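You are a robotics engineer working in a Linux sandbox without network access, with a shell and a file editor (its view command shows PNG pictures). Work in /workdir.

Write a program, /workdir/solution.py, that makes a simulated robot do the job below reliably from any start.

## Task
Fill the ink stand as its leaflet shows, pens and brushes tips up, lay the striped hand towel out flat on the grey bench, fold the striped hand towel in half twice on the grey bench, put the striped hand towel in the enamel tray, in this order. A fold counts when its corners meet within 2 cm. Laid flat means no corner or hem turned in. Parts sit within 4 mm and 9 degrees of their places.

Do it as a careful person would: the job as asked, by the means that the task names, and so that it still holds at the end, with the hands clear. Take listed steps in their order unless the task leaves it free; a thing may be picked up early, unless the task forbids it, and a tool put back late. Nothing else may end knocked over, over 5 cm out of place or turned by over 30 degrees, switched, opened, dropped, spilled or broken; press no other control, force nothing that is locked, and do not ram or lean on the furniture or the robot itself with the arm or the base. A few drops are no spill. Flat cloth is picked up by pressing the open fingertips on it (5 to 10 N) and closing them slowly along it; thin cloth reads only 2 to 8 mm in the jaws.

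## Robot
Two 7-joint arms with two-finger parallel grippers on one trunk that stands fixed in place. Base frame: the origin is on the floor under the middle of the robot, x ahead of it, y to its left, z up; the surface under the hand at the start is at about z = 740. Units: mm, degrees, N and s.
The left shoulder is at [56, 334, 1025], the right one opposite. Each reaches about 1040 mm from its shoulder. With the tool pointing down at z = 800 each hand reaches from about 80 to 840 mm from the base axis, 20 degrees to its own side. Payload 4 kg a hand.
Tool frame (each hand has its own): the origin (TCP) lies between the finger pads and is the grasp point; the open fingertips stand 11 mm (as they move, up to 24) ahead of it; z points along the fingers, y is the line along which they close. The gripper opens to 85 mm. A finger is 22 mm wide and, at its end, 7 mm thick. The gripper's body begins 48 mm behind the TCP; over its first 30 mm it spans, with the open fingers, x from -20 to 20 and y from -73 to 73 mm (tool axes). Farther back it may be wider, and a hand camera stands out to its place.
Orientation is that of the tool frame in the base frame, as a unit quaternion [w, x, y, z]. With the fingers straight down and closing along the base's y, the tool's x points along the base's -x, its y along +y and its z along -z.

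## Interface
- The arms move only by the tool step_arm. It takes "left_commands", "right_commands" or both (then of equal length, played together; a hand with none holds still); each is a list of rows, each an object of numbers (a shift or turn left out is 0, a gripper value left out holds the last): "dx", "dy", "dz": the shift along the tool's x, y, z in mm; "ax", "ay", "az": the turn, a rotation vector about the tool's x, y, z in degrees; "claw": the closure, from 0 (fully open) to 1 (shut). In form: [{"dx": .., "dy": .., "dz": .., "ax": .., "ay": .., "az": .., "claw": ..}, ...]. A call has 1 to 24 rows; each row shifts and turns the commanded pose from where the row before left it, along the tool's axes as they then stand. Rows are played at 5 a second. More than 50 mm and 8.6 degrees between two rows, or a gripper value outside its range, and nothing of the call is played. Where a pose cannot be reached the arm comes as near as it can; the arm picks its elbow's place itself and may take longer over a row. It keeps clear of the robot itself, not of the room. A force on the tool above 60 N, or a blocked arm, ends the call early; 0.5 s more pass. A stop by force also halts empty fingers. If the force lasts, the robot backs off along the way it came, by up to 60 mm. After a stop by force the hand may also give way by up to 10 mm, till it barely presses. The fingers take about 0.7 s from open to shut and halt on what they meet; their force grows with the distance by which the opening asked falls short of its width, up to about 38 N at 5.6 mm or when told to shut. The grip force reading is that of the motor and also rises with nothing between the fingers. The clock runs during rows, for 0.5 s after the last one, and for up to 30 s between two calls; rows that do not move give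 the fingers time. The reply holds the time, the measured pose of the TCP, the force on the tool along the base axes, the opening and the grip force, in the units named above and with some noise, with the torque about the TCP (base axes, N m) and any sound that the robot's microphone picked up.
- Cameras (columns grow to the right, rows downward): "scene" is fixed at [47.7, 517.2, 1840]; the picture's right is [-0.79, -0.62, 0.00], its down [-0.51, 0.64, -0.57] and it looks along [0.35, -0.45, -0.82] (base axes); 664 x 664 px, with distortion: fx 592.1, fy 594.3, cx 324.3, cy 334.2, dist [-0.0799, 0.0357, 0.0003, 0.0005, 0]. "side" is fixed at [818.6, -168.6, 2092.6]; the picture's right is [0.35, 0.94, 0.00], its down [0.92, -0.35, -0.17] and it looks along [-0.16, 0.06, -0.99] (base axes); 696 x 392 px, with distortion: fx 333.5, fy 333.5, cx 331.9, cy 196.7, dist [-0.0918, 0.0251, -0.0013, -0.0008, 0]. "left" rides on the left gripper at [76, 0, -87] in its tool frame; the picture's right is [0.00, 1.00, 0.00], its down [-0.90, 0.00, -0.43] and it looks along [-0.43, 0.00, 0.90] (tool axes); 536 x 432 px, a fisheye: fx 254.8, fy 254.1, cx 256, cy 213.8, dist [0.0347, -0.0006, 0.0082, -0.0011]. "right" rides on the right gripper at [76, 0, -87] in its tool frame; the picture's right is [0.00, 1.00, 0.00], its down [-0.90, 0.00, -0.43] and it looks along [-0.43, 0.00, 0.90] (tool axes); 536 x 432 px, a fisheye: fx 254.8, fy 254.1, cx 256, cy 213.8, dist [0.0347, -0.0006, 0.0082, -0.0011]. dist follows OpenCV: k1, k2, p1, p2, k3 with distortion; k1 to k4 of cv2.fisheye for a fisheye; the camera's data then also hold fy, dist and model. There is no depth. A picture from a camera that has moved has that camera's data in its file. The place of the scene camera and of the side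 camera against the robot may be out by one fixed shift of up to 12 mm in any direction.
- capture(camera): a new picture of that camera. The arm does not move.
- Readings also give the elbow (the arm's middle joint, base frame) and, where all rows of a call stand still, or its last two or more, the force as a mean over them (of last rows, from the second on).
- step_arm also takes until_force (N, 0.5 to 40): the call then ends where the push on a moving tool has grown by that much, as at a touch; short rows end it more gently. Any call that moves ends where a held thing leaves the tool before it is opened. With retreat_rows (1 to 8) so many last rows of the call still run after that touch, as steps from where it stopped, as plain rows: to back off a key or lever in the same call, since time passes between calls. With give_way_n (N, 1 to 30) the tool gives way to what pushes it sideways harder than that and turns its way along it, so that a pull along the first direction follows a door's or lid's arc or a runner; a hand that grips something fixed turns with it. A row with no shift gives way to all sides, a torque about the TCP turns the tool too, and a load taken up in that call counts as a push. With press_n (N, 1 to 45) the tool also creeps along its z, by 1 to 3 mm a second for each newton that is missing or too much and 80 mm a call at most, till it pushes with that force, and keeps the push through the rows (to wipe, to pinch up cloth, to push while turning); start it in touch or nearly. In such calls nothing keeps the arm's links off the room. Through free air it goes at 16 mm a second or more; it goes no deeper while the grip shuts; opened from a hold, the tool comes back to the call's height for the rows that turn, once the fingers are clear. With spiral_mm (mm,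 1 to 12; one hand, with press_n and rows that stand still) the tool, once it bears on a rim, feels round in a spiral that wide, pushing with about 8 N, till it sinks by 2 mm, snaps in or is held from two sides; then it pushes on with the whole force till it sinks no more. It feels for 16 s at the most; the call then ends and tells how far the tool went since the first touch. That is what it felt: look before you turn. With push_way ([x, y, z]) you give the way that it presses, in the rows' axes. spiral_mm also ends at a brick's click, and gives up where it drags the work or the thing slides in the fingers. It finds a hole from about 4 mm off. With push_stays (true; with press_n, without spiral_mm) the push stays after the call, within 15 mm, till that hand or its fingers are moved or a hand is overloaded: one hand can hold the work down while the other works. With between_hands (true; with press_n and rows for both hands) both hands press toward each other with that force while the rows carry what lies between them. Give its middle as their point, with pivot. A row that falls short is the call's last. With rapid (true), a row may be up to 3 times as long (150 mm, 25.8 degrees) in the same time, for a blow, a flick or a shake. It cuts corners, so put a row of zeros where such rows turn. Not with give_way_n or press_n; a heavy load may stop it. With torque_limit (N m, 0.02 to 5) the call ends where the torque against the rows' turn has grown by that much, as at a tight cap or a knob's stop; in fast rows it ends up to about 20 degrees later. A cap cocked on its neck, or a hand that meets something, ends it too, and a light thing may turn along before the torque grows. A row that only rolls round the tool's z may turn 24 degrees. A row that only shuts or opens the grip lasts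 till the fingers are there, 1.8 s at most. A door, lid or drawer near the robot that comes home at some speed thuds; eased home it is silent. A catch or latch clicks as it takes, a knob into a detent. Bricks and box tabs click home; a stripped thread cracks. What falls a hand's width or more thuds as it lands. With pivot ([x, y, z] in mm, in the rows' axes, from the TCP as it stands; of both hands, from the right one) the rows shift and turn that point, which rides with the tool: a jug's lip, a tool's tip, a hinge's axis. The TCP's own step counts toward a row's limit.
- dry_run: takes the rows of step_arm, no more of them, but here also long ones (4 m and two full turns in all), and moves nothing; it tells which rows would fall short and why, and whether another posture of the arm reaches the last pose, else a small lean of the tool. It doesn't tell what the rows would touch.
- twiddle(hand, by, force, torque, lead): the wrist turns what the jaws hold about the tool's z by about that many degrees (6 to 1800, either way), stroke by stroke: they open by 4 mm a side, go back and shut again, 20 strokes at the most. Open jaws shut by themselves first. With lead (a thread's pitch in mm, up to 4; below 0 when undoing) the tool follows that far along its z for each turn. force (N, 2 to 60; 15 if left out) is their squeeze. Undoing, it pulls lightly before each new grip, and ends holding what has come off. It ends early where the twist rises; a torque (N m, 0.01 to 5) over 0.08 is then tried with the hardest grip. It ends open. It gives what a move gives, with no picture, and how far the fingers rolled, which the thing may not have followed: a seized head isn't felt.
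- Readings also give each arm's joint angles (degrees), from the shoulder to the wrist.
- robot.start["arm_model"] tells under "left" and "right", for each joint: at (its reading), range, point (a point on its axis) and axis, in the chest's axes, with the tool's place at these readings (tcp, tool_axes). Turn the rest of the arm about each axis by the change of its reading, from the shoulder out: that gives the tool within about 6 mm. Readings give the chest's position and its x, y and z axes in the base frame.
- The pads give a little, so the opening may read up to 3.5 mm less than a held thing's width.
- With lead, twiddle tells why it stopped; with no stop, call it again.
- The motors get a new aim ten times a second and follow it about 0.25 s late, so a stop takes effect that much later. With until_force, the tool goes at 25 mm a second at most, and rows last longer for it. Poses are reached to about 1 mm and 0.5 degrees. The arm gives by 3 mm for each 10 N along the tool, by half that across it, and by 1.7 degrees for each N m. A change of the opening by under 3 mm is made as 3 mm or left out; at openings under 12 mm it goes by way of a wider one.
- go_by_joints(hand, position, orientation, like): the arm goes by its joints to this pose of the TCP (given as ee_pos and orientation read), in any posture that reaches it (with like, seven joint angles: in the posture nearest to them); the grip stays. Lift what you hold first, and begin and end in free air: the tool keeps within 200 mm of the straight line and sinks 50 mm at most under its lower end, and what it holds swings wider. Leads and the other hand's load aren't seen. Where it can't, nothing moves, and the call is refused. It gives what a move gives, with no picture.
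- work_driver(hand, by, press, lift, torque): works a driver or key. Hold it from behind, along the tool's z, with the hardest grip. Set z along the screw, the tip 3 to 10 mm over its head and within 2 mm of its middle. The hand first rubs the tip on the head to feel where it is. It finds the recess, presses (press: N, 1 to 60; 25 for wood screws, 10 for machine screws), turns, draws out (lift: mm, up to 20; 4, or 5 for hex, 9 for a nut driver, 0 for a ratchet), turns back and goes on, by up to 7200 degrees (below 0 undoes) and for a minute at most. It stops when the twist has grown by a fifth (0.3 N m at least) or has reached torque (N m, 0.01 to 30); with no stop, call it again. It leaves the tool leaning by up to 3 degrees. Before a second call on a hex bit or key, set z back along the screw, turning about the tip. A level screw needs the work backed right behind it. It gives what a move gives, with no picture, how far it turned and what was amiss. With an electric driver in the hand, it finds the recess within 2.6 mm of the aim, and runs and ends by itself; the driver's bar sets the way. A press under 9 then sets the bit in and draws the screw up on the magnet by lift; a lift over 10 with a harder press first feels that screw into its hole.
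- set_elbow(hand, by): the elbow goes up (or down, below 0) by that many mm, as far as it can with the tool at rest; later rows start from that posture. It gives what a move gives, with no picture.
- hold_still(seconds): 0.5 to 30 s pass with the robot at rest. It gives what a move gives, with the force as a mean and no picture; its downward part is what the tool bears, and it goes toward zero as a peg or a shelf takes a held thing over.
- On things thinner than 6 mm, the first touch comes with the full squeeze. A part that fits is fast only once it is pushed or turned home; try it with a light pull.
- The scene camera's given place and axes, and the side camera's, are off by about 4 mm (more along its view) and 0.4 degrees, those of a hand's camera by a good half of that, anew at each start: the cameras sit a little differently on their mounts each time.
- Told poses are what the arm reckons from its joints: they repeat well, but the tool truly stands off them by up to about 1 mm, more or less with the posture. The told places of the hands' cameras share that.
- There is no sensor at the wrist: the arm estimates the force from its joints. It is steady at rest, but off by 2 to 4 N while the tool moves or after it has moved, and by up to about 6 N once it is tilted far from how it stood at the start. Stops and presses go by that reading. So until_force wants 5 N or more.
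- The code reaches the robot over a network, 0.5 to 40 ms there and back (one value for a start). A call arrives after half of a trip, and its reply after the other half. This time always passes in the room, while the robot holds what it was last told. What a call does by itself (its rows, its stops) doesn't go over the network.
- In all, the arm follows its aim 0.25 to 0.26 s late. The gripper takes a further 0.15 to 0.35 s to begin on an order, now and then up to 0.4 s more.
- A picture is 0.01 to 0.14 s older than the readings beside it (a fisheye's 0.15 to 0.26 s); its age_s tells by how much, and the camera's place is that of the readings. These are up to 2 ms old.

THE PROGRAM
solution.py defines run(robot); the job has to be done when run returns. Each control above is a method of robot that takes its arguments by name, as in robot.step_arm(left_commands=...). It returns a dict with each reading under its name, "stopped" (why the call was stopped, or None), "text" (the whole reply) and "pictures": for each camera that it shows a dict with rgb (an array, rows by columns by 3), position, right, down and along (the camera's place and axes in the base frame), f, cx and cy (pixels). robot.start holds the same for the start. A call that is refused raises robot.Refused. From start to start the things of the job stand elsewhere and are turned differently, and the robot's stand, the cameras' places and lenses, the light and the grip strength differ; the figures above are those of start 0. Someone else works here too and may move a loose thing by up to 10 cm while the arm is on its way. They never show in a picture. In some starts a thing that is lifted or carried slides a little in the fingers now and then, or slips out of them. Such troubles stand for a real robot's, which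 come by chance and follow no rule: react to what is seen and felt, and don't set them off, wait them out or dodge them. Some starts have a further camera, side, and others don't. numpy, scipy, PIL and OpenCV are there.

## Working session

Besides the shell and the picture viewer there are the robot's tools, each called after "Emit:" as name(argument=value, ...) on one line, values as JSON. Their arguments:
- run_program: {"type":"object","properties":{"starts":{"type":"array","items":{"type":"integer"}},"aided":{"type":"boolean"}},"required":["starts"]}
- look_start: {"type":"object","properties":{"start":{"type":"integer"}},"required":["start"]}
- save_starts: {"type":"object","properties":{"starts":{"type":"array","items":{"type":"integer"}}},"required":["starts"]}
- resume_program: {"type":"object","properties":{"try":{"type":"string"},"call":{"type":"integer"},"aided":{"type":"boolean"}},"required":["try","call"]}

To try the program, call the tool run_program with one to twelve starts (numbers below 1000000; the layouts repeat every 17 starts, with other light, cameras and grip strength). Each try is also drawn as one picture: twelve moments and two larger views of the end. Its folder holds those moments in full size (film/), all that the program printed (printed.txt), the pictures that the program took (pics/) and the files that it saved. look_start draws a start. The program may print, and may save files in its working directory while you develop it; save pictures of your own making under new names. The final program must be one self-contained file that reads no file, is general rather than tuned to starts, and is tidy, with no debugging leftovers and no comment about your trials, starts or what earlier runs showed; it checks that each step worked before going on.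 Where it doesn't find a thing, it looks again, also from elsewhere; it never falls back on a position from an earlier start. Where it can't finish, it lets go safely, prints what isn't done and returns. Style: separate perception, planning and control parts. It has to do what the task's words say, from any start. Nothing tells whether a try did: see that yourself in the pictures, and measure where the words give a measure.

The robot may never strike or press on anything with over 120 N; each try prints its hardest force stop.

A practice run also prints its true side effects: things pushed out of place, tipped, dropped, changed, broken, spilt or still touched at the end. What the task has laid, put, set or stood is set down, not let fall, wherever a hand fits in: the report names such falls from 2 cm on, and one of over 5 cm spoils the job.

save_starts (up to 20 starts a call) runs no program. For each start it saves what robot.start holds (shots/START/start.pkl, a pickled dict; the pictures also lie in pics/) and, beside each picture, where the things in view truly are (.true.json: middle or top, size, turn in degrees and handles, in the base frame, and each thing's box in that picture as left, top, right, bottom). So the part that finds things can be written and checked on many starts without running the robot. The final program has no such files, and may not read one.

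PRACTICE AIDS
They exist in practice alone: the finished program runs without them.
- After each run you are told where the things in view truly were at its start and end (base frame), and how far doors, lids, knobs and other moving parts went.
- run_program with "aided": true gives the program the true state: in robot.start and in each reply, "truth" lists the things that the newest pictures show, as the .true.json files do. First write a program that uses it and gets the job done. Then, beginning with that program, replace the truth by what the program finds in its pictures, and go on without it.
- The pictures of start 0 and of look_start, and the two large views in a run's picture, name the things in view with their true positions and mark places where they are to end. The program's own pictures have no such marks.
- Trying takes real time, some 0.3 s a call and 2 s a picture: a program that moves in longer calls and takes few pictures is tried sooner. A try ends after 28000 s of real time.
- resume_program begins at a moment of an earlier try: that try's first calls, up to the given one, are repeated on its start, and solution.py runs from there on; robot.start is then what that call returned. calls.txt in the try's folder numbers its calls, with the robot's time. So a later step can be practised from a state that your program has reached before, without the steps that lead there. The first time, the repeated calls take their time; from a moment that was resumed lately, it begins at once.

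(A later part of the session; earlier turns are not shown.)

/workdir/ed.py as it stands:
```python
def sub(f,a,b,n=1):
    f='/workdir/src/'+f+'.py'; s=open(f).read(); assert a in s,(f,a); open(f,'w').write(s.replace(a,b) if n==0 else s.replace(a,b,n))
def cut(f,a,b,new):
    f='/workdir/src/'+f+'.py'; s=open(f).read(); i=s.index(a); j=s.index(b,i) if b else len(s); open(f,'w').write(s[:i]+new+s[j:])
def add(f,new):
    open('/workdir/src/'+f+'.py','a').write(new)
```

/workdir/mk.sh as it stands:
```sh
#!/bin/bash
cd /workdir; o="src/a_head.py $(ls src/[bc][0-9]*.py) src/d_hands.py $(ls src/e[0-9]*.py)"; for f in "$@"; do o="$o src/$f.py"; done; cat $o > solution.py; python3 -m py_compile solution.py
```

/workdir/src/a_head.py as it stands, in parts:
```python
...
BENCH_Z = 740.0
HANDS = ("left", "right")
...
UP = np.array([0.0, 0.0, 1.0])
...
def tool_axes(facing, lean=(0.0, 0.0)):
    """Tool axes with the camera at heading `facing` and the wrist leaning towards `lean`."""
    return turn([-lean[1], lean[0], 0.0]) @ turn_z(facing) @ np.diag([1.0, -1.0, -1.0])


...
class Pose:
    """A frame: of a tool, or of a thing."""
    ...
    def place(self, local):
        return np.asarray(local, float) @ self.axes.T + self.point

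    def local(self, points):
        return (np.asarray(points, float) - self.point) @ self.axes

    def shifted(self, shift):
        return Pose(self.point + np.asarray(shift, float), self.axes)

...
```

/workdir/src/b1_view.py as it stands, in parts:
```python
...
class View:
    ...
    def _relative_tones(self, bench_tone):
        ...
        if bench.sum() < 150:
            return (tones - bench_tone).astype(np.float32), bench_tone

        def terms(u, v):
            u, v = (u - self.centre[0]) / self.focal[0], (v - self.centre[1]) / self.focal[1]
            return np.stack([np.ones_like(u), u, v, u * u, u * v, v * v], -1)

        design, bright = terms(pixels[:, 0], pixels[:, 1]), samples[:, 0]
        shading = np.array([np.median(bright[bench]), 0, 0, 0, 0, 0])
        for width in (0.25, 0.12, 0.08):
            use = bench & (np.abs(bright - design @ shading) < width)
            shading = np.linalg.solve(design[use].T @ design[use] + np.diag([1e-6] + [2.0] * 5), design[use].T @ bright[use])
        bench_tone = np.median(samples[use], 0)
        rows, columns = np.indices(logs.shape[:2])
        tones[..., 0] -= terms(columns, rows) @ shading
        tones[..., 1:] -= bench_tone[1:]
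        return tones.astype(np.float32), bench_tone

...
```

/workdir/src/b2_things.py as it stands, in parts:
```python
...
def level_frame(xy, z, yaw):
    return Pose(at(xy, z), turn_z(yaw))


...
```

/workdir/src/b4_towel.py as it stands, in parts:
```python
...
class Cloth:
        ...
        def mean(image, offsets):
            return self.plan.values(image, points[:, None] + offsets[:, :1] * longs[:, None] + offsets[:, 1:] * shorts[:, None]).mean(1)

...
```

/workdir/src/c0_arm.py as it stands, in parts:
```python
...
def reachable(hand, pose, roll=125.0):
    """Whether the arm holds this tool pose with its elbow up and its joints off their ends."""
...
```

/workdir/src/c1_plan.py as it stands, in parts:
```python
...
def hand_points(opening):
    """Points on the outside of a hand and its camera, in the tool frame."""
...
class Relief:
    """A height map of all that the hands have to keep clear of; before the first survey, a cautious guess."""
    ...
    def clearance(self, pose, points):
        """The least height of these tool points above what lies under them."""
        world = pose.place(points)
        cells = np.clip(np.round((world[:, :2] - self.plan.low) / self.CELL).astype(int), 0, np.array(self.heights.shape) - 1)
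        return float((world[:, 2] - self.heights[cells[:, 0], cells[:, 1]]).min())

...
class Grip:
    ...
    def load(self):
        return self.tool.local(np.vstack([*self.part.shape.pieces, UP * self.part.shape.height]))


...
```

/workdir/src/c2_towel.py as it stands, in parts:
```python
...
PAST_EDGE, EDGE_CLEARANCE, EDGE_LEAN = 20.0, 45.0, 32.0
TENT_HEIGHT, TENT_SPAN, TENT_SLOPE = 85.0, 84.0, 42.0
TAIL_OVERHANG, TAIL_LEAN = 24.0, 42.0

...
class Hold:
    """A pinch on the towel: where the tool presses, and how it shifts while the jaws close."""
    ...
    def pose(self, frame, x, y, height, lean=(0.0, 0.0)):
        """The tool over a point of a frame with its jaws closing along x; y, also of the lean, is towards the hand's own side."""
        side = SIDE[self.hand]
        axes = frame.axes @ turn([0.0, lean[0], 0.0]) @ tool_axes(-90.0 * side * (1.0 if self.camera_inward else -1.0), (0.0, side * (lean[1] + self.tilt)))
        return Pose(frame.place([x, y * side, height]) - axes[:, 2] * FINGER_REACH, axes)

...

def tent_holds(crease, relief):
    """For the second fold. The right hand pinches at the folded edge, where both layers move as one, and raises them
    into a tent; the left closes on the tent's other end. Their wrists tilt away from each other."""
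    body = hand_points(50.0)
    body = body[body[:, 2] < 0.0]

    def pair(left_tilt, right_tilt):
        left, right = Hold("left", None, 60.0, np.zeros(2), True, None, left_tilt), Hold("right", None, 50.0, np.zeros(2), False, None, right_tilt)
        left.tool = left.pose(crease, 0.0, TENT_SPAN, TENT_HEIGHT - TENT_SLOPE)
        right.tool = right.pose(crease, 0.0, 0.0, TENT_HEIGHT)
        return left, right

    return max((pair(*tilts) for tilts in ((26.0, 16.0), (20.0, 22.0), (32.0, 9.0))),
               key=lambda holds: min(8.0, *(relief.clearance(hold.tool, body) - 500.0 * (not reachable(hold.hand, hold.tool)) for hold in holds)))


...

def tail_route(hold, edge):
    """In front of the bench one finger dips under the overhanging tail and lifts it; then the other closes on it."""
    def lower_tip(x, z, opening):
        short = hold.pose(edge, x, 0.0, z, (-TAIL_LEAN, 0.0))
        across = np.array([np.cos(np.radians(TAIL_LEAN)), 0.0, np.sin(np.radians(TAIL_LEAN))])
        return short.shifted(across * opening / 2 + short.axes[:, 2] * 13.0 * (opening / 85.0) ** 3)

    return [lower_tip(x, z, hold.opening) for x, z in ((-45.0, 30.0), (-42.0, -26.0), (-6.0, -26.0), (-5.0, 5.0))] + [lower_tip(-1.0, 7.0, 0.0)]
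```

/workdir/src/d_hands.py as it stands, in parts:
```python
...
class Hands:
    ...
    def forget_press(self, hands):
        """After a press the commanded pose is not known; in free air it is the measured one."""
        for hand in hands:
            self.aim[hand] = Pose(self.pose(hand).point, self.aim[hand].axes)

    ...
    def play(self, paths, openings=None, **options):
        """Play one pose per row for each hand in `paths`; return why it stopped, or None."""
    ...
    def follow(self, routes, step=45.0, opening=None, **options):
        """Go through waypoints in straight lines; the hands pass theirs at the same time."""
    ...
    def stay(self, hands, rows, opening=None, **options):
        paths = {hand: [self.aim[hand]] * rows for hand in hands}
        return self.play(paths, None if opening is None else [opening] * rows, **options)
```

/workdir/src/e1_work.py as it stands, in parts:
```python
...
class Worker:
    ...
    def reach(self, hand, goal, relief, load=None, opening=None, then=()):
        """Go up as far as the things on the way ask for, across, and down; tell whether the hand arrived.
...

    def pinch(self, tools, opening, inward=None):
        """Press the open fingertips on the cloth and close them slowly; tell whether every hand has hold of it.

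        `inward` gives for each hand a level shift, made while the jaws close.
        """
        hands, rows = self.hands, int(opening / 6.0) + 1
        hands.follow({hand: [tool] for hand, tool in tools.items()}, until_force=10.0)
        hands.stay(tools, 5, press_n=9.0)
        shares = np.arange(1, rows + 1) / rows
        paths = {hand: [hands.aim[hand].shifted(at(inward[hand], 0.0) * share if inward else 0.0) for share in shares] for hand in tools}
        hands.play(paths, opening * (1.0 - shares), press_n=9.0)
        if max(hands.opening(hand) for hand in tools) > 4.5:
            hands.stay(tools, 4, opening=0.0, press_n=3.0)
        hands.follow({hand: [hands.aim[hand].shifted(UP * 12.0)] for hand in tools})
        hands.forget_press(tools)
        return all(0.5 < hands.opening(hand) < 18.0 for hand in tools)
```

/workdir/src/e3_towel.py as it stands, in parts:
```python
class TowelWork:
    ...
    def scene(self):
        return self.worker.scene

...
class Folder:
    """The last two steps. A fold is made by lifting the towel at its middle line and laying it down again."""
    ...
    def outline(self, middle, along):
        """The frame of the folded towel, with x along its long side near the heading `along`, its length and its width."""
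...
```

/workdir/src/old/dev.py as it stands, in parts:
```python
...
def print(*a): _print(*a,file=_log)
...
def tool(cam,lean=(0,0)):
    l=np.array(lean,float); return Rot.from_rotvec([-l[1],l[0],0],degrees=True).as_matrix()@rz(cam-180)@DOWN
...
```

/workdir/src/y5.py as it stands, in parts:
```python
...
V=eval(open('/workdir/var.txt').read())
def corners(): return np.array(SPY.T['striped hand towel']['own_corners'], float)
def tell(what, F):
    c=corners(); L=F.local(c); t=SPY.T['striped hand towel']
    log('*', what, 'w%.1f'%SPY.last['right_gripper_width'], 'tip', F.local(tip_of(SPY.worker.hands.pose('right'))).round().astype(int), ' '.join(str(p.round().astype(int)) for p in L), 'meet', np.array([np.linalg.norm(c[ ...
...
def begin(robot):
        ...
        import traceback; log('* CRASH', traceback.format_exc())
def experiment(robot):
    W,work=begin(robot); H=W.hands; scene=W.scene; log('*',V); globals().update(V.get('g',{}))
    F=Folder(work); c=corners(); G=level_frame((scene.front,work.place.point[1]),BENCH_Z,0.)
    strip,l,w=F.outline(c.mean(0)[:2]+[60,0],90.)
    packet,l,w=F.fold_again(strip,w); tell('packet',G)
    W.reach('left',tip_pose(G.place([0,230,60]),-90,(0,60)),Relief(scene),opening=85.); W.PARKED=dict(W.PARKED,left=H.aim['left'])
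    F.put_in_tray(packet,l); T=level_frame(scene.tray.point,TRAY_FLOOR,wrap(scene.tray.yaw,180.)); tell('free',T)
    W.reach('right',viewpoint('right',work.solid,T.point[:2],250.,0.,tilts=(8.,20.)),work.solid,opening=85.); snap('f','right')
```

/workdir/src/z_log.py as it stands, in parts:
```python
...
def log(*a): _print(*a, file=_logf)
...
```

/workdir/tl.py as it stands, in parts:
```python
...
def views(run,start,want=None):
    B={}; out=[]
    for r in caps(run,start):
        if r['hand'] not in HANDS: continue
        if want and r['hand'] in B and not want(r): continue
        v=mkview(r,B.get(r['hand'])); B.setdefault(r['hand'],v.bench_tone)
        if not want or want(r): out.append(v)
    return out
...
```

View /workdir/v/a.png

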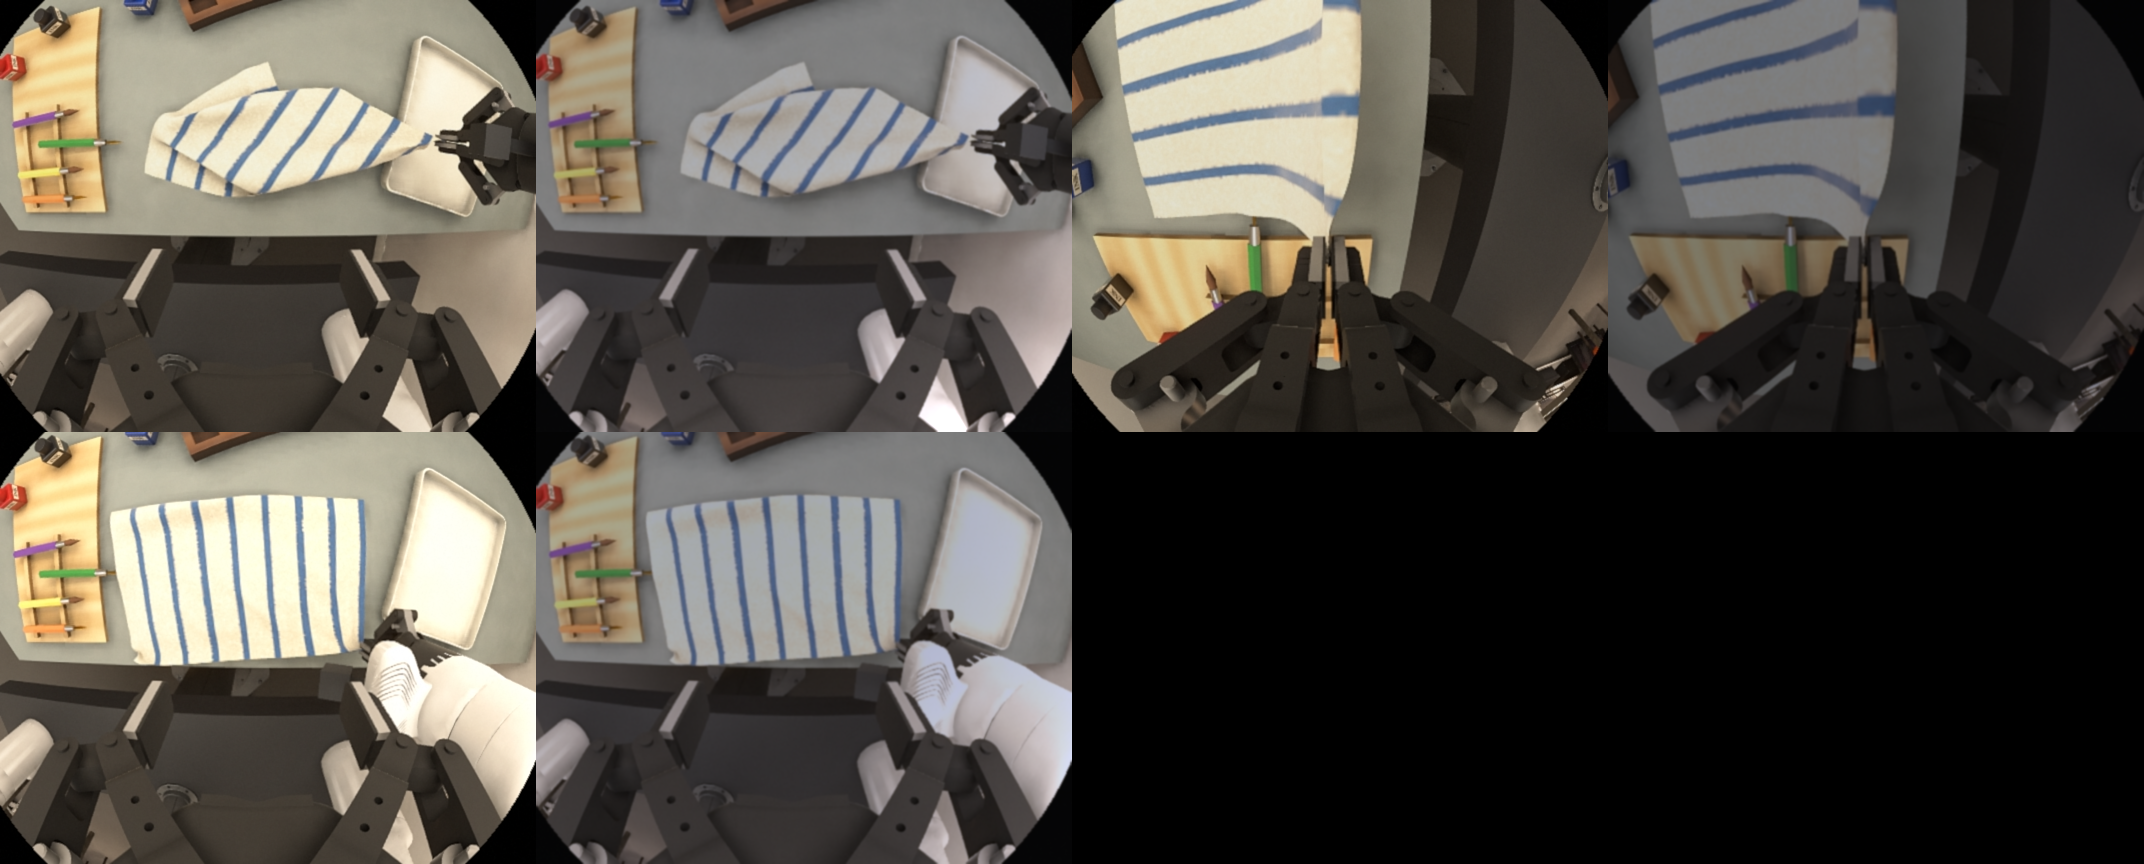

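```bash
cd /workdir; cat > t1.py <<'E'
exec(open('tl.py').read())
import sys
out={}
for run,start in ((24,29),(24,32),(24,46),(24,28),(24,45),(24,49),(18,1)):
    try: vs=views(run,start)
    except Exception as e: print(run,start,e); continue
    for v in vs: out[run,start,v.rec['n']]=(v.bench_tone[0], (v.rec['bench'] if v.rec.get('bench') is not None else v.bench_tone)[0])
pickle.dump(out,open(sys.argv[1],'wb'))
E
python3 t1.py v/old.pkl
python3 - <<'E'
exec(open('/workdir/ed.py').read())
sub('b1_view','shading = np.array([np.median(bright[bench]), 0, 0, 0, 0, 0])','shading = np.array([np.percentile(bright[bench], 22), 0, 0, 0, 0, 0])')
sub('b1_view','for width in (0.25, 0.12, 0.08):','for width in (0.2, 0.15, 0.12, 0.08):')
E
python3 t1.py v/new.pkl
python3 - <<'E'
import pickle
a=pickle.load(open('/workdir/v/old.pkl','rb'));b=pickle.load(open('/workdir/v/new.pkl','rb'))
print(len(a))
for k in a:
    if abs(a[k][0]-b[k][0])>0.025: print(k,'old %.2f new %.2f stored %.2f'%(a[k][0],b[k][0],a[k][1]))
E
```

```text
144
(24, 29, 63) old 5.14 new 5.04 stored 5.14
(24, 29, 126) old 5.39 new 4.87 stored 5.14
(24, 32, 45) old 4.99 new 4.91 stored 5.14
(24, 32, 47) old 4.93 new 4.90 stored 4.97
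(24, 46, 43) old 4.95 new 4.87 stored 5.06
(18, 1, 152) old 4.78 new 4.75 stored 4.78
(18, 1, 202) old 4.66 new 4.61 stored 4.78
```

```bash
cd /workdir; for d in runs/024_*; do echo == $d; grep '^\*' $d/log.txt | grep -v strain | grep -v 'shaken\|raised' | cut -c1-190; done | head -150
```

```text
== runs/024_start11
* place [ 344.  -103.6  740. ] 0.0 194.0
* #16 t27 inspect right area 0.27 S0.82 h3 f30 c0:4 C0.63 h13 f36 FALSE | open 0.26 top 81 z [ 2  1 81  1]
* #21 t40 took {'right': (1.5, (30.0, 1.0))} r->c0:11 | open 0.25 top 75 z [21  1 75  2]
* #29 t57 inspect left area 0.50 C1.00 h0 f78 c2:2 C0.95 h0 f78 c1:2 | open 0.51 top 73 z [73  1  1  5]
* #35 t76 took {'left': (2.5, (78.0, 1.0))} l->c1:21 | open 0.5 top 73 z [73  1  1  6]
* #38 t83 stretched 336.1 | open 0.11 top 300 z [296 283  79  49]
* #43 t92 trail left area 0.42 True [165, 172, 177] | open 0.75 top 109 z [105  87   1   1]
* #45 t94 trail right area 0.37 False [198, 167, 107] | open 0.75 top 108 z [105  87   1   1]
* #55 t110 inspect left area 0.88 S0.95 h7 f78 c3:4 C0.93 h0 f78 c2:2 S0.82 h20 f78 c0:8 C0.69 h13 f68 FALSE | open 0.87 top 46 z [46  3  6  6]
* #61 t123 took {'left': (4.4, (68.0, -1.0))} l->c1:7 | open 0.81 top 46 z [46 17  6  6]
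* #64 t129 stretched 335.7 | open 0.11 top 300 z [295 288 132  53]
* #69 t138 trail left area 0.30 False [100, 115, 130] | open 0.56 top 109 z [106  97  15   1]
* #79 t156 inspect left area 0.89 S0.92 h5 f78 c3:4 S0.82 h26 f78 c0:8 C0.75 h0 f74 c2:4 C0.66 h11 f38 FALSE | open 0.86 top 47 z [47  2  3  6]
* #84 t167 took {'left': (2.9, (38.0, -1.0))} l->c1:25 | open 0.81 top 47 z [47  5  2  6]
* #87 t173 stretched 342.9 | open 0.08 top 303 z [297 287  93  51]
* #92 t182 trail left area 0.37 True [139, 149, 158] | open 0.67 top 113 z [106  90   1   1]
* #94 t183 trail right area 0.34 False [184, 170, 111] | open 0.67 top 113 z [106  90   1   1]
* #108 t209 inspect right area 0.81 S0.94 h16 f78 FALSE S0.93 h2 f78 c3:8 C0.80 h0 f78 c2:6 C0.47 h16 f24 FALSE | open 0.78 top 19 z [12  2  5  6]
* #116 t232 took {'left': (1.1, (78.0, 1.0)), 'right': (2.1, (78.0, 1.0))} l->c2:3 r->c3:11 | open 0.7 top 32 z [10  2 10 25]
* #119 t238 stretched 360.2 | open 0.17 top 300 z [ 96   7   1 296]
* #133 t265 inspect right area 0.46 C0.99 h5 f40 c1:1 C0.93 h12 f78 FALSE S0.62 h5 f78 c0:5 | open 0.45 top 31 z [ 9  5  5 15]
* #141 t283 took {'left': (1.5, (40.0, -1.0)), 'right': (12.0, (78.0, 1.0))} l->c1:13 r->c0:24 | open 0.42 top 34 z [10 23  5 21]
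* #144 t291 stretched 349.4 | open 0.23 top 305 z [263 298 168 188]
* #149 t300 trail left area 0.18 False [16, 25, 42] | open 0.24 top 111 z [ 72 106   1   5]
* #164 t327 inspect right area 0.41 C0.85 h3 f78 c2:4 S0.58 h0 f68 c3:6 C0.57 h0 f20 c1:3 S0.51 h15 f70 FALSE | open 0.4 top 40 z [4 7 1 3]
* LIMIT
== runs/024_start12
* place [ 383.  -149.7  740. ] 0.0 242.0
* #16 t25 inspect right area 0.34 S0.92 h5 f78 c3:6 S0.90 h10 f52 c0:18 | open 0.33 top 57 z [ 1  1 22  2]
* #21 t41 took {'right': (2.4, (78.0, -1.0))} r->c3:18 | open 0.32 top 57 z [ 1  1 23  1]
* #29 t57 inspect left area 0.50 C0.97 h5 f78 c1:0 | open 0.51 top 78 z [14  1  1 44]
* #35 t77 took {'left': (2.4, (78.0, 1.0))} l->c1:21 | open 0.49 top 78 z [15  1  1 44]
* #38 t84 stretched 410.6 | open 0.29 top 301 z [264 279 188 269]
* #49 t102 inspect left area 0.55 C0.98 h3 f78 c2:1 S0.96 h8 f78 c0:6 S0.55 h59 f68 FALSE C0.47 h0 f78 FALSE | open 0.53 top 51 z [  3 -43   4  19]
* #54 t116 took {'left': (2.4, (78.0, -1.0))} l->c2:19 | open 0.51 top 51 z [  3 -31   1  19]
* #57 t122 stretched 336.7 | open 0.13 top 301 z [ 93  83 271 268]
* #62 t132 trail left area 0.25 False [117, 119, 118] | open 0.52 top 109 z [ 3  5 78 77]
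* #72 t147 inspect left area 0.86 C0.99 h5 f78 c1:2 S0.95 h5 f78 c0:8 C0.65 h16 f78 FALSE | open 0.81 top 50 z [ 3  5  4 19]
* #77 t165 took {'left': (2.4, (78.0, -1.0))} l->c1:19 | open 0.77 top 50 z [ 2  1  4 20]
* #80 t171 stretched 416.1 | open 0.25 top 300 z [139 269 189 271]
* #95 t198 inspect right area 0.34 C0.74 h8 f46 FALSE S0.69 h15 f78 c3:17 | open 0.32 top 37 z [4 1 1 1]
* #101 t210 took {'right': (3.6, (46.0, 1.0))} r->c1:11 | open 0.3 top 38 z [3 9 1 1]
* #112 t234 inspect left area 0.32 S0.93 h7 f52 c3:2 S0.50 h25 f48 FALSE | open 0.32 top 81 z [ 1 61  1  7]
* #118 t251 took {'left': (2.8, (52.0, -1.0))} l->c3:15 | open 0.29 top 81 z [ 1 61  1  1]
* #121 t258 stretched 387.0 | open 0.19 top 304 z [162 285 146 271]
* #132 t278 inspect left area 0.42 S0.98 h3 f72 c0:1 C0.93 h5 f78 c2:5 S0.74 h3 f46 c3:4 S0.54 h15 f16 FALSE | open 0.4 top 51 z [ 3 35  4  4]
* #137 t289 took {'left': (2.0, (72.0, 1.0))} l->c0:18 | open 0.39 top 51 z [ 1 35  4  4]
* #140 t295 stretched 318.7 | open 0.08 top 300 z [267 284  97  80]
* #145 t306 trail left area 0.28 True [128, 128, 128] | open 0.53 top 110 z [75 94  1  5]
* #147 t307 trail right area 0.13 False [125, 126, -321] | open 0.53 top 110 z [75 94  1  5]
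* #157 t323 inspect left area 0.78 S0.82 h5 f78 c3:2 S0.67 h12 f78 FALSE | open 0.74 top 51 z [ 3 35  1  1]
* LIMIT
== runs/024_start15
* place [441.  -38.6 740. ] 2.0 300.0
* #16 t25 inspect right area 0.25 S0.99 h3 f36 c0:4 C0.47 h17 f52 FALSE C0.46 h8 f26 FALSE | open 0.26 top 58 z [ 3  1 47 38]
* #22 t40 took {'right': (2.5, (36.0, 1.0))} r->c0:20 | open 0.24 top 52 z [14  1 43 38]
* #30 t56 inspect left area 0.32 S0.49 h2 f18 c3:3 | open 0.33 top 77 z [58  1  2  5]
* #36 t72 took {'left': (2.5, None)} l->c1:32 | open 0.3 top 77 z [58  1  5  5]
* #39 t78 stretched 330.4 | open 0.16 top 301 z [284 274 114  70]
* #44 t87 trail left area 0.30 False [127, 128, 119] | open 0.53 top 111 z [95 66  1  3]
* #54 t103 inspect left area 0.83 C0.93 h3 f78 c2:6 S0.91 h0 f78 c3:3 C0.76 h18 f54 FALSE S0.56 h15 f78 c0:6 | open 0.8 top 50 z [37  2  1  3]
* #59 t116 took {'left': (2.5, (78.0, 1.0))} l->c2:16 | open 0.76 top 50 z [37  2  1  3]
* #62 t122 stretched 424.3 | open 0.23 top 300 z [286 151 274 127]
* #73 t141 inspect left area 0.44 S0.91 h0 f78 c3:4 C0.64 h0 f18 c1:5 | open 0.43 top 51 z [38  2  1  3]
* #79 t152 took {'left': (2.5, (18.0, 1.0))} l->c1:13 | open 0.43 top 51 z [38 12  1  3]
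* #82 t158 stretched 320.1 | open 0.14 top 305 z [286 287 121 166]
* #87 t168 trail left area 0.20 False [117, 83, 55] | open 0.24 top 110 z [96 95  1  3]
* #101 t192 inspect right area 0.35 S0.96 h11 f78 c3:3 S0.66 h3 f34 c0:6 S0.50 h8 f40 FALSE | open 0.35 top 37 z [16  3  5  4]
* #107 t209 took {'right': (2.5, (78.0, 1.0))} r->c3:22 | open 0.34 top 35 z [16  3  5  2]
* #115 t224 inspect left area 0.41 C1.00 h0 f78 c2:6 C0.83 h16 f60 FALSE S0.62 h0 f32 c0:5 | open 0.43 top 81 z [ 4  1  1 47]
* #122 t246 took {'left': (2.5, (78.0, 1.0))} l->c2:19 | open 0.4 top 81 z [ 4  1  1 47]
* #125 t251 stretched 331.7 | open 0.09 top 301 z [ 78  82 276 276]
* #130 t261 trail left area 0.30 True [145, 144, 143] | open 0.57 top 110 z [ 6  8 81 82]
* #132 t262 trail right area 0.30 True [130, 132, 135] | open 0.57 top 110 z [ 6  8 81 82]
* #135 t267 released | open 0.76 top 13 z [  7   8 -62 -62]
* #141 t276 slid | open 1.0 top 13 z [6 8 1 4]
* #148 t286 inspect right area 1.02 C0.98 h5 f78 c1:8 S0.97 h5 f78 c0:4 S0.97 h0 f78 c3:2 C0.86 h3 f78 c2:6 | open 1.0 top 13 z [6 8 1 4]
* FLAT
* #155 t308 took {'left': (2.8, None), 'right': (2.5, None)} l->c1:111 r->c0:111 | open 0.88 top 28 z [7 7 1 4]
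* #156 t311 fold hangs meet [ 23  20 354 350 356 348] | open 0.14 top 149 z [23 27 23 26]
* #157 t314 fold laid True 43.0 meet [ 35  33 356 352 356 354] | open 0.51 top 25 z [1 1 1 3]
* #163 t326 fold seen area 0.50 -88.5 365.7 133.1 93.5 meet [ 35  32 357 351 356 354] | open 0.52 top 21 z [1 1 1 3]
* LIMIT
== runs/024_start28
* place [ 350.  -101.3  740. ] 0.0 200.0
* #18 t30 inspect right area 0.26 S0.83 h0 f24 c0:3 C0.63 h5 f44 FALSE | open 0.26 top 81 z [ 2  1 81  1]
* #23 t42 took {'right': (2.3, (24.0, 1.0))} r->c0:15 | open 0.26 top 75 z [20  1 75  1]
* #34 t69 inspect left area 0.33 C0.70 h0 f24 c2:2 | open 0.35 top 75 z [68  1  1  9]
* #40 t85 took {'left': (2.0, (24.0, -1.0))} l->c2:39 | open 0.35 top 75 z [68  1  8 10]
* #43 t93 stretched 404.7 | open 0.12 top 300 z [293 174 229 111]
* #54 t111 inspect left area 0.56 C0.99 h0 f48 c2:2 S0.90 h5 f78 c3:6 C0.42 h31 f48 FALSE | open 0.55 top 45 z [44  1  1  8]
* #60 t130 took {'left': (2.3, (48.0, 1.0))} l->c2:21 | open 0.52 top 45 z [44  1  2  8]
* #63 t136 stretched 418.9 | open 0.19 top 300 z [293 189 275 122]
* #74 t154 inspect left area 0.54 S0.87 h7 f78 c3:7 C0.54 h0 f34 c2:2 | open 0.53 top 46 z [44  1  2  9]
* #80 t167 took {'left': (2.3, (34.0, 1.0))} l->c2:12 | open 0.52 top 46 z [44  1 12  9]
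* #83 t174 stretched 426.7 | open 0.17 top 301 z [293 192 284 131]
* #98 t199 inspect right area 0.46 S0.89 h13 f78 c3:3 S0.40 h3 f28 FALSE | open 0.45 top 34 z [13  1  1  9]
* #104 t217 took {'right': (2.3, (78.0, 1.0))} r->c3:25 | open 0.43 top 29 z [9 1 1 1]
* #113 t238 inspect left area 0.37 C0.99 h0 f72 c2:3 S0.48 h21 f72 c0:12 | open 0.4 top 78 z [ 1  1  1 44]
* #120 t259 took {'left': (2.3, (72.0, 1.0))} l->c2:23 | open 0.37 top 78 z [ 1  1  2 44]
* #123 t265 stretched 324.8 | open 0.09 top 300 z [ 80  81 276 275]
* #128 t275 trail left area 0.32 True [143, 144, 142] | open 0.61 top 109 z [ 4 14 84 87]
* #130 t276 trail right area 0.36 False [135, 140, 107] | open 0.61 top 109 z [ 4 14 84 87]
* #140 t293 inspect left area 0.85 S0.86 h5 f78 c0:6 C0.79 h0 f78 c1:1 C0.78 h13 f78 FALSE | open 0.81 top 50 z [ 7  1  3 25]
* #146 t308 took {'left': (7.6, (78.0, -1.0))} l->c2:20 | open 0.77 top 50 z [ 6  1 28 25]
* #149 t314 stretched 326.5 | open 0.11 top 302 z [ 83 133 302 277]
* #154 t323 trail left area 0.24 False [100, 105, 111] | open 0.45 top 112 z [  1  16 111  88]
* LIMIT
== runs/024_start29
* place [ 391.  -142.9  740. ] 0.0 250.0
* #16 t27 inspect right area 0.33 S0.94 h0 f74 c3:2 S0.84 h2 f50 c0:15 | open 0.33 top 57 z [ 1  1 22  2]
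* #21 t39 took {'right': (2.6, (74.0, -1.0))} r->c3:23 | open 0.32 top 57 z [ 1  1 23  1]
* #30 t59 inspect left area 0.45 C0.99 h0 f78 c1:1 C0.42 h8 f78 FALSE | open 0.47 top 78 z [ 8  1  1 43]
* #36 t78 took {'left': (2.6, (78.0, 1.0))} l->c1:21 | open 0.44 top 78 z [ 6  1  1 43]
* #39 t85 stretched 405.7 | open 0.3 top 300 z [276 278 176 269]
* #50 t103 inspect left area 0.52 C0.96 h0 f78 c2:3 S0.94 h0 f78 c0:3 S0.46 h46 f78 FALSE | open 0.51 top 50 z [ 5  1  2 19]
* #55 t115 took {'left': (2.6, (78.0, -1.0))} l->c2:19 | open 0.49 top 50 z [ 5  1  1 19]
* #58 t121 stretched 331.0 | open 0.16 top 301 z [110  83 271 268]
* #63 t131 trail left area 0.25 False [117, 117, 117] | open 0.53 top 109 z [ 4  1 79 78]
* #73 t147 inspect left area 0.62 C0.96 h0 f78 c1:1 S0.94 h0 f78 c0:3 S0.57 h13 f38 FALSE | open 0.81 top 51 z [ 4  1  3 21]
* #78 t161 took {'left': (2.6, (78.0, -1.0))} l->c1:20 | open 0.76 top 51 z [ 3  1  3 22]
* #81 t168 stretched 403.8 | open 0.23 top 301 z [141 270 182 271]
* #96 t194 inspect right area 0.40 S0.98 h0 f42 c0:2 S0.42 h3 f70 FALSE | open 0.4 top 45 z [5 1 1 1]
* #101 t206 took {'right': (1.6, (42.0, -1.0))} r->c0:14 | open 0.37 top 43 z [13  1  1  1]
* #112 t230 inspect left area 0.47 C0.93 h0 f78 c2:2 C0.60 h3 f16 c1:2 | open 0.47 top 82 z [63  1  1  3]
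* #118 t249 took {'left': (2.6, (16.0, -1.0))} l->c1:9 | open 0.46 top 82 z [63  6  1  3]
* #121 t256 stretched 332.2 | open 0.08 top 300 z [289 284  60  52]
* #126 t266 trail left area 0.00 False [-329, -329, -329] | open 0.75 top 109 z [97 93  4  1]
* #136 t282 inspect left area 0.52 S0.95 h5 f78 FALSE C0.83 h2 f78 c2:15 S0.53 h3 f18 FALSE S0.50 h28 f78 FALSE S0.45 h15 f6 c0:11 | open 0.85 top 50 z [39 16  1  1]
* #142 t301 took {'left': (2.6, (78.0, -1.0))} l->c2:15 | open 0.79 top 50 z [39 17  1  1]
* #145 t307 stretched 427.1 | open 0.17 top 302 z [288 169 259 111]
* #156 t326 inspect left area 0.60 S0.86 h0 f78 c3:3 C0.45 h0 f78 c2:3 | open 0.58 top 51 z [39  1  1  1]
* LIMIT
== runs/024_start32
* place [442.  -37.5 740. ] 2.0 298.0
* #16 t26 inspect right area 0.25 S0.97 h0 f40 c0:4 C0.47 h7 f24 FALSE C0.46 h20 f46 FALSE | open 0.26 top 58 z [ 3  1 47 38]
* #21 t39 took {'right': (2.5, (40.0, 1.0))} r->c0:21 | open 0.25 top 51 z [11  1 43 37]
* #30 t63 inspect left area 0.37 C0.98 h5 f78 c1:2 S0.60 h5 f30 c3:3 | open 0.37 top 81 z [59  1 18  1]
* #37 t85 took {'left': (2.5, (78.0, 1.0))} l->c1:19 | open 0.35 top 81 z [59  1 17  2]
* #40 t92 stretched 325.1 | open 0.08 top 301 z [286 274  78  62]
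* #45 t102 trail left area 0.34 True [145, 150, 152] | open 0.63 top 110 z [95 80  1  1]
* #47 t103 trail right area 0.33 True [156, 150, 146] | open 0.63 top 110 z [95 80  1  1]
* #50 t108 released | open 0.8 top 6 z [-52 -64   1   1]
* #56 t117 slid | open 1.0 top 6 z [1 1 1 1]
* #63 t127 inspect right area 1.00 C1.00 h0 f78 c2:4 S0.96 h0 f78 c3:4 S0.94 h0 f78 c0:2 C0.88 h0 f78 c1:5 | open 1.0 top 6 z [1 1 1 1]
* FLAT
* #69 t144 took {'left': (2.5, None), 'right': (2.5, None)} l->c1:111 r->c3:111 | open 0.88 top 25 z [1 1 1 1]
* #70 t148 fold hangs meet [ 16  13 352 352 360 344] | open 0.17 top 149 z [26 25 21 23]
* #71 t151 fold laid True 43.0 meet [  5   6 356 357 362 351] | open 0.5 top 24 z [2 3 1 1]
```

```bash
cd /workdir; python3 - <<'E'
exec(open('/workdir/ed.py').read())
sub('c2_towel','TENT_HEIGHT, TENT_SPAN, TENT_SLOPE = 85.0, 84.0, 42.0\nTAIL_OVERHANG, TAIL_LEAN = 24.0, 42.0','CREASE_SPAN, CREASE_OPENING, CREASE_INSET = 94.0, 50.0, 20.0\nPACKET_LENGTH, TAIL_OVERHANG, TAIL_LEAN = 174.0, 35.0, 42.0')
cut('c2_towel','def tent_holds','def tail_route','''def crease_holds(crease, relief):
    """For the second fold: both hands on the short middle line, their wrists tilted away from each other."""
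    body = hand_points(CREASE_OPENING)
    body = body[body[:, 2] < 0.0]

    def pair(*tilts):
        holds = [Hold(hand, None, CREASE_OPENING, np.zeros(2), hand == "left", None, tilt) for hand, tilt in zip(HANDS, tilts)]
        for hold in holds:
            hold.tool = hold.pose(crease, 0.0, CREASE_SPAN / 2, 5.0 + 0.1 * hold.tilt)
        return holds

    return max((pair(*tilts) for tilts in ((21.0, 14.0), (14.0, 21.0), (28.0, 7.0))),
               key=lambda holds: min(8.0, *(relief.clearance(hold.tool, body) - 500.0 * (not reachable(hold.hand, hold.tool)) for hold in holds)))


def pushing_poses(packet, length, front):
    """The open fingertips on the bench behind the folded towel, and where they have pushed its tail over the front edge."""
    start = packet.place([length / 2 + 24.0, 0.0, 25.0])
    return Pose(start, tool_axes(packet.yaw)), Pose(np.array([front + PACKET_LENGTH - TAIL_OVERHANG + 11.0, start[1], start[2]]), tool_axes(0.0))


''')
sub('c2_towel','((-45.0, 30.0), (-42.0, -26.0), (-6.0, -26.0), (-5.0, 5.0))','((-55.0, 30.0), (-50.0, -34.0), (-7.0, -34.0), (-5.0, 5.0))')
sub('e1_work','def pinch(self, tools, opening, inward=None):','def pinch(self, tools, opening, inward=None, press=9.0):')
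sub('e1_work','hands.stay(tools, 5, press_n=9.0)','hands.stay(tools, 5, press_n=press)')
sub('e1_work','hands.play(paths, opening * (1.0 - shares), press_n=9.0)','hands.play(paths, opening * (1.0 - shares), press_n=press)')
cut('y5','def experiment',None,'''def experiment(robot):
    global CREASE_OPENING
    W,work=begin(robot); H=W.hands; scene=W.scene; log('*',V); globals().update(V.get('g',{}))
    F=Folder(work); c=corners(); G=level_frame((scene.front,work.place.point[1]),BENCH_Z,0.)
    strip,l,w=F.outline(c.mean(0)[:2]+[60,0],90.); tell('strip',strip)
    def lens():
        c=corners(); return np.array([np.linalg.norm(c[0]-c[1]),np.linalg.norm(c[3]-c[2])])
    first=True
    for along,opening,press,inset in V['tests']:
        CREASE_OPENING=opening
        c=corners(); hem=strip.local(c)[:,1].mean()
        crease=level_frame(strip.place([along,hem-inset-CREASE_SPAN/2,0]),BENCH_Z,strip.yaw)
        holds=crease_holds(crease,work.solid); tools={h.hand:h.tool for h in holds}
        if first:
            for h in holds[::-1]: W.reach(h.hand,h.tool.shifted(UP*60),Relief(scene),opening=opening,then=[h.tool])
        else: H.follow({h:[t.shifted(UP*30)] for h,t in tools.items()},opening=opening)
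        first=False; a=lens()
        H.follow({h:[t] for h,t in tools.items()},until_force=10.); H.stay(tools,5,press_n=press); rows=int(opening/6)+1
        H.play({h:[H.aim[h]]*rows for h in tools},opening*(1-np.arange(1,rows+1)/rows),press_n=press)
        if max(H.opening(h) for h in tools)>4.5: H.stay(tools,4,opening=0.,press_n=3.)
        b=lens(); w1=H.opening('left'),H.opening('right'); low={h:H.aim[h] for h in tools}
        H.follow({h:[H.aim[h].shifted(UP*12)] for h in tools}); H.forget_press(tools); c2=lens()
        log('* TEST',(along,opening,press,inset),'len',a,'gather',a-b,'lifted',a-c2,'w',w1,(H.opening('left'),H.opening('right')))
        H.follow({h:[t] for h,t in tools.items()},until_force=8.); H.stay(tools,4,press_n=press)
        H.play({h:[H.aim[h]]*rows for h in tools},opening*(np.arange(1,rows+1)/rows),press_n=press)
        H.follow({h:[H.aim[h].shifted(UP*35)] for h in tools}); H.forget_press(tools); tell('after',strip)
''')
E
echo "{'tests':[(0,50.,9.,20.),(-76,50.,20.,20.),(76,50.,4.,20.),(-38,36.,20.,20.),(38,50.,9.,11.),(-114,36.,9.,20.),(114,62.,9.,20.)]}" > var.txt; ./mk.sh z_log y5
```

```text
(no output)
```

Emit:
resume_program(try="024_start32", call=77, aided=true)

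```text
start 32: the program ran to its end; ended at 342 s after 73 calls; force stops 0; side effects: none; picture: runs/032_start32/film.png
truly, at the start (base frame, mm): ink stand middle [677.0, -92.0, 753.0], turned -103.0 degrees; black ink bottle middle [648.0, 216.0, 776.0], turned -166.0 degrees; red ink bottle middle [654.0, 301.0, 776.0], turned 132.0 degrees; blue ink bottle middle [670.0, 128.0, 767.0], turned 129.0 degrees; rinsing pot middle [595.0, 82.0, 766.0], turned 118.0 degrees; green dip pen middle [452.0, 270.0, 764.0], turned -1.0 degrees; orange dip pen middle [366.0, 270.0, 764.0], turned -1.0 degrees; purple ink brush middle [495.0, 269.0, 764.0], turned -1.0 degrees; yellow ink brush middle [409.0, 270.0, 764.0], turned -1.0 degrees; striped hand towel middle [549.0, -81.0, 761.0], its own corners [[499.0, -171.0, 743.0], [492.0, -28.0, 741.0], [521.0, -72.0, 787.0], [620.0, -167.0, 778.0]], 26% lying open; grey bench top [686.0, -66.0, 740.0], turned -90.0 degrees; towel tray top [484.0, -349.0, 744.0], turned -89.0 degrees; pen board middle [498.0, 269.0, 749.0], turned -91.0 degrees; enamel tray middle [484.0, -349.0, 752.0], turned -89.0 degrees
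truly, at the end (base frame, mm): ink stand middle [677.0, -92.0, 753.0], turned -103.0 degrees; black ink bottle middle [648.0, 216.0, 776.0], turned -166.0 degrees; red ink bottle middle [654.0, 301.0, 776.0], turned 132.0 degrees; blue ink bottle middle [670.0, 128.0, 767.0], turned 129.0 degrees; rinsing pot middle [595.0, 82.0, 766.0], turned 118.0 degrees; green dip pen middle [452.0, 270.0, 764.0], turned -1.0 degrees; orange dip pen middle [366.0, 270.0, 764.0], turned -1.0 degrees; purple ink brush middle [495.0, 269.0, 764.0], turned -1.0 degrees; yellow ink brush middle [409.0, 270.0, 764.0], turned -1.0 degrees; striped hand towel middle [419.0, -15.0, 747.0], its own corners [[351.0, -145.0, 741.0], [348.0, 106.0, 743.0], [350.0, 120.0, 741.0], [374.0, -167.0, 741.0]], 42% lying open; grey bench top [686.0, -66.0, 740.0], turned -90.0 degrees; towel tray top [484.0, -349.0, 744.0], turned -89.0 degrees; pen board middle [498.0, 269.0, 749.0], turned -91.0 degrees; enamel tray middle [484.0, -349.0, 752.0], turned -89.0 degrees
```

```bash
cd /workdir; grep '^\*' runs/032*/log.txt | grep -v strain | cut -c1-220
```

```text
* {'tests': [(0, 50.0, 9.0, 20.0), (-76, 50.0, 20.0, 20.0), (76, 50.0, 4.0, 20.0), (-38, 36.0, 20.0, 20.0), (38, 50.0, 9.0, 11.0), (-114, 36.0, 9.0, 20.0), (114, 62.0, 9.0, 20.0)]}
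* #5 t166 fold seen area 0.50 -87.6 358.8 132.1 95.4 meet [  5   7 354 357 361 350] | open 0.52 top 5 z [2 3 1 1]
* strip w85.1 tip [ -2  59 224] [-182   61    2] [172  60   3] [179  60   1] [-178   57    1] meet [  5   7 354 357 361 350] top 5 0.52
* TEST (0, 50.0, 9.0, 20.0) len [354.3 357.4] gather [49.6 44.5] lifted [48.  42.1] w (3.9, 3.9) (3.9, 3.9)
* after w50.4 tip [  0 -52  29] [-180   58    2] [163  61   3] [176  58   1] [-179   54    1] meet [  4  13 343 355 356 342] top 12 0.51
* TEST (-76, 50.0, 20.0, 20.0) len [343.4 355.5] gather [56.1 50.9] lifted [60.4 49.7] w (2.5, 2.5) (2.5, 2.5)
* after w57.1 tip [-76 -44  -9] [-157   60    1] [141  73   3] [155  71   1] [-160   54    1] meet [  6  14 298 315 311 301] top 21 0.46
* TEST (76, 50.0, 4.0, 20.0) len [236.3 253.5] gather [9.  4.5] lifted [8.  1.3] w (1.7, 0.0) (1.7, 0.0)
* after w50.1 tip [ 76 -48  36] [-88  80   1] [144  77   3] [156  76   1] [-99  68   1] meet [ 15  12 232 254 244 242] top 20 0.38
* TEST (-38, 36.0, 20.0, 20.0) len [232.1 254.6] gather [35.5 31.6] lifted [25.8  3.5] w (3.6, 2.0) (2.5, 2.0)
* after w36.1 tip [-38 -35  25] [-85  80   1] [146  77   3] [157  76   1] [-106   57    1] meet [ 30  11 231 263 242 252] top 21 0.38
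* TEST (38, 50.0, 9.0, 11.0) len [231.1 263.6] gather [33.9 30.4] lifted [32.  26.9] w (10.4, 12.9) (10.4, 12.3)
* after w50.4 tip [ 38 -31  32] [-93  82   1] [146  77   3] [160  76   1] [-116   61    1] meet [ 31  14 239 276 253 262] top 29 0.4
* TEST (-114, 36.0, 9.0, 20.0) len [239.1 276.2] gather [-21.1 -18.4] lifted [-19.  -18.2] w (0.0, 0.0) (0.0, 0.0)
* after w36.1 tip [-115  -39   33] [-104   80    2] [146  77   3] [160  76   1] [-126   58    1] meet [ 31  14 250 286 264 272] top 31 0.41
* TEST (114, 62.0, 9.0, 20.0) len [250.1 286.5] gather [24.1 23.1] lifted [24.  22.3] w (8.4, 3.1) (8.4, 3.1)
* after w62.4 tip [114 -39  29] [-103   80    1] [148  73   3] [162  70   1] [-126   58    1] meet [ 31  14 251 288 265 274] top 33 0.42
```

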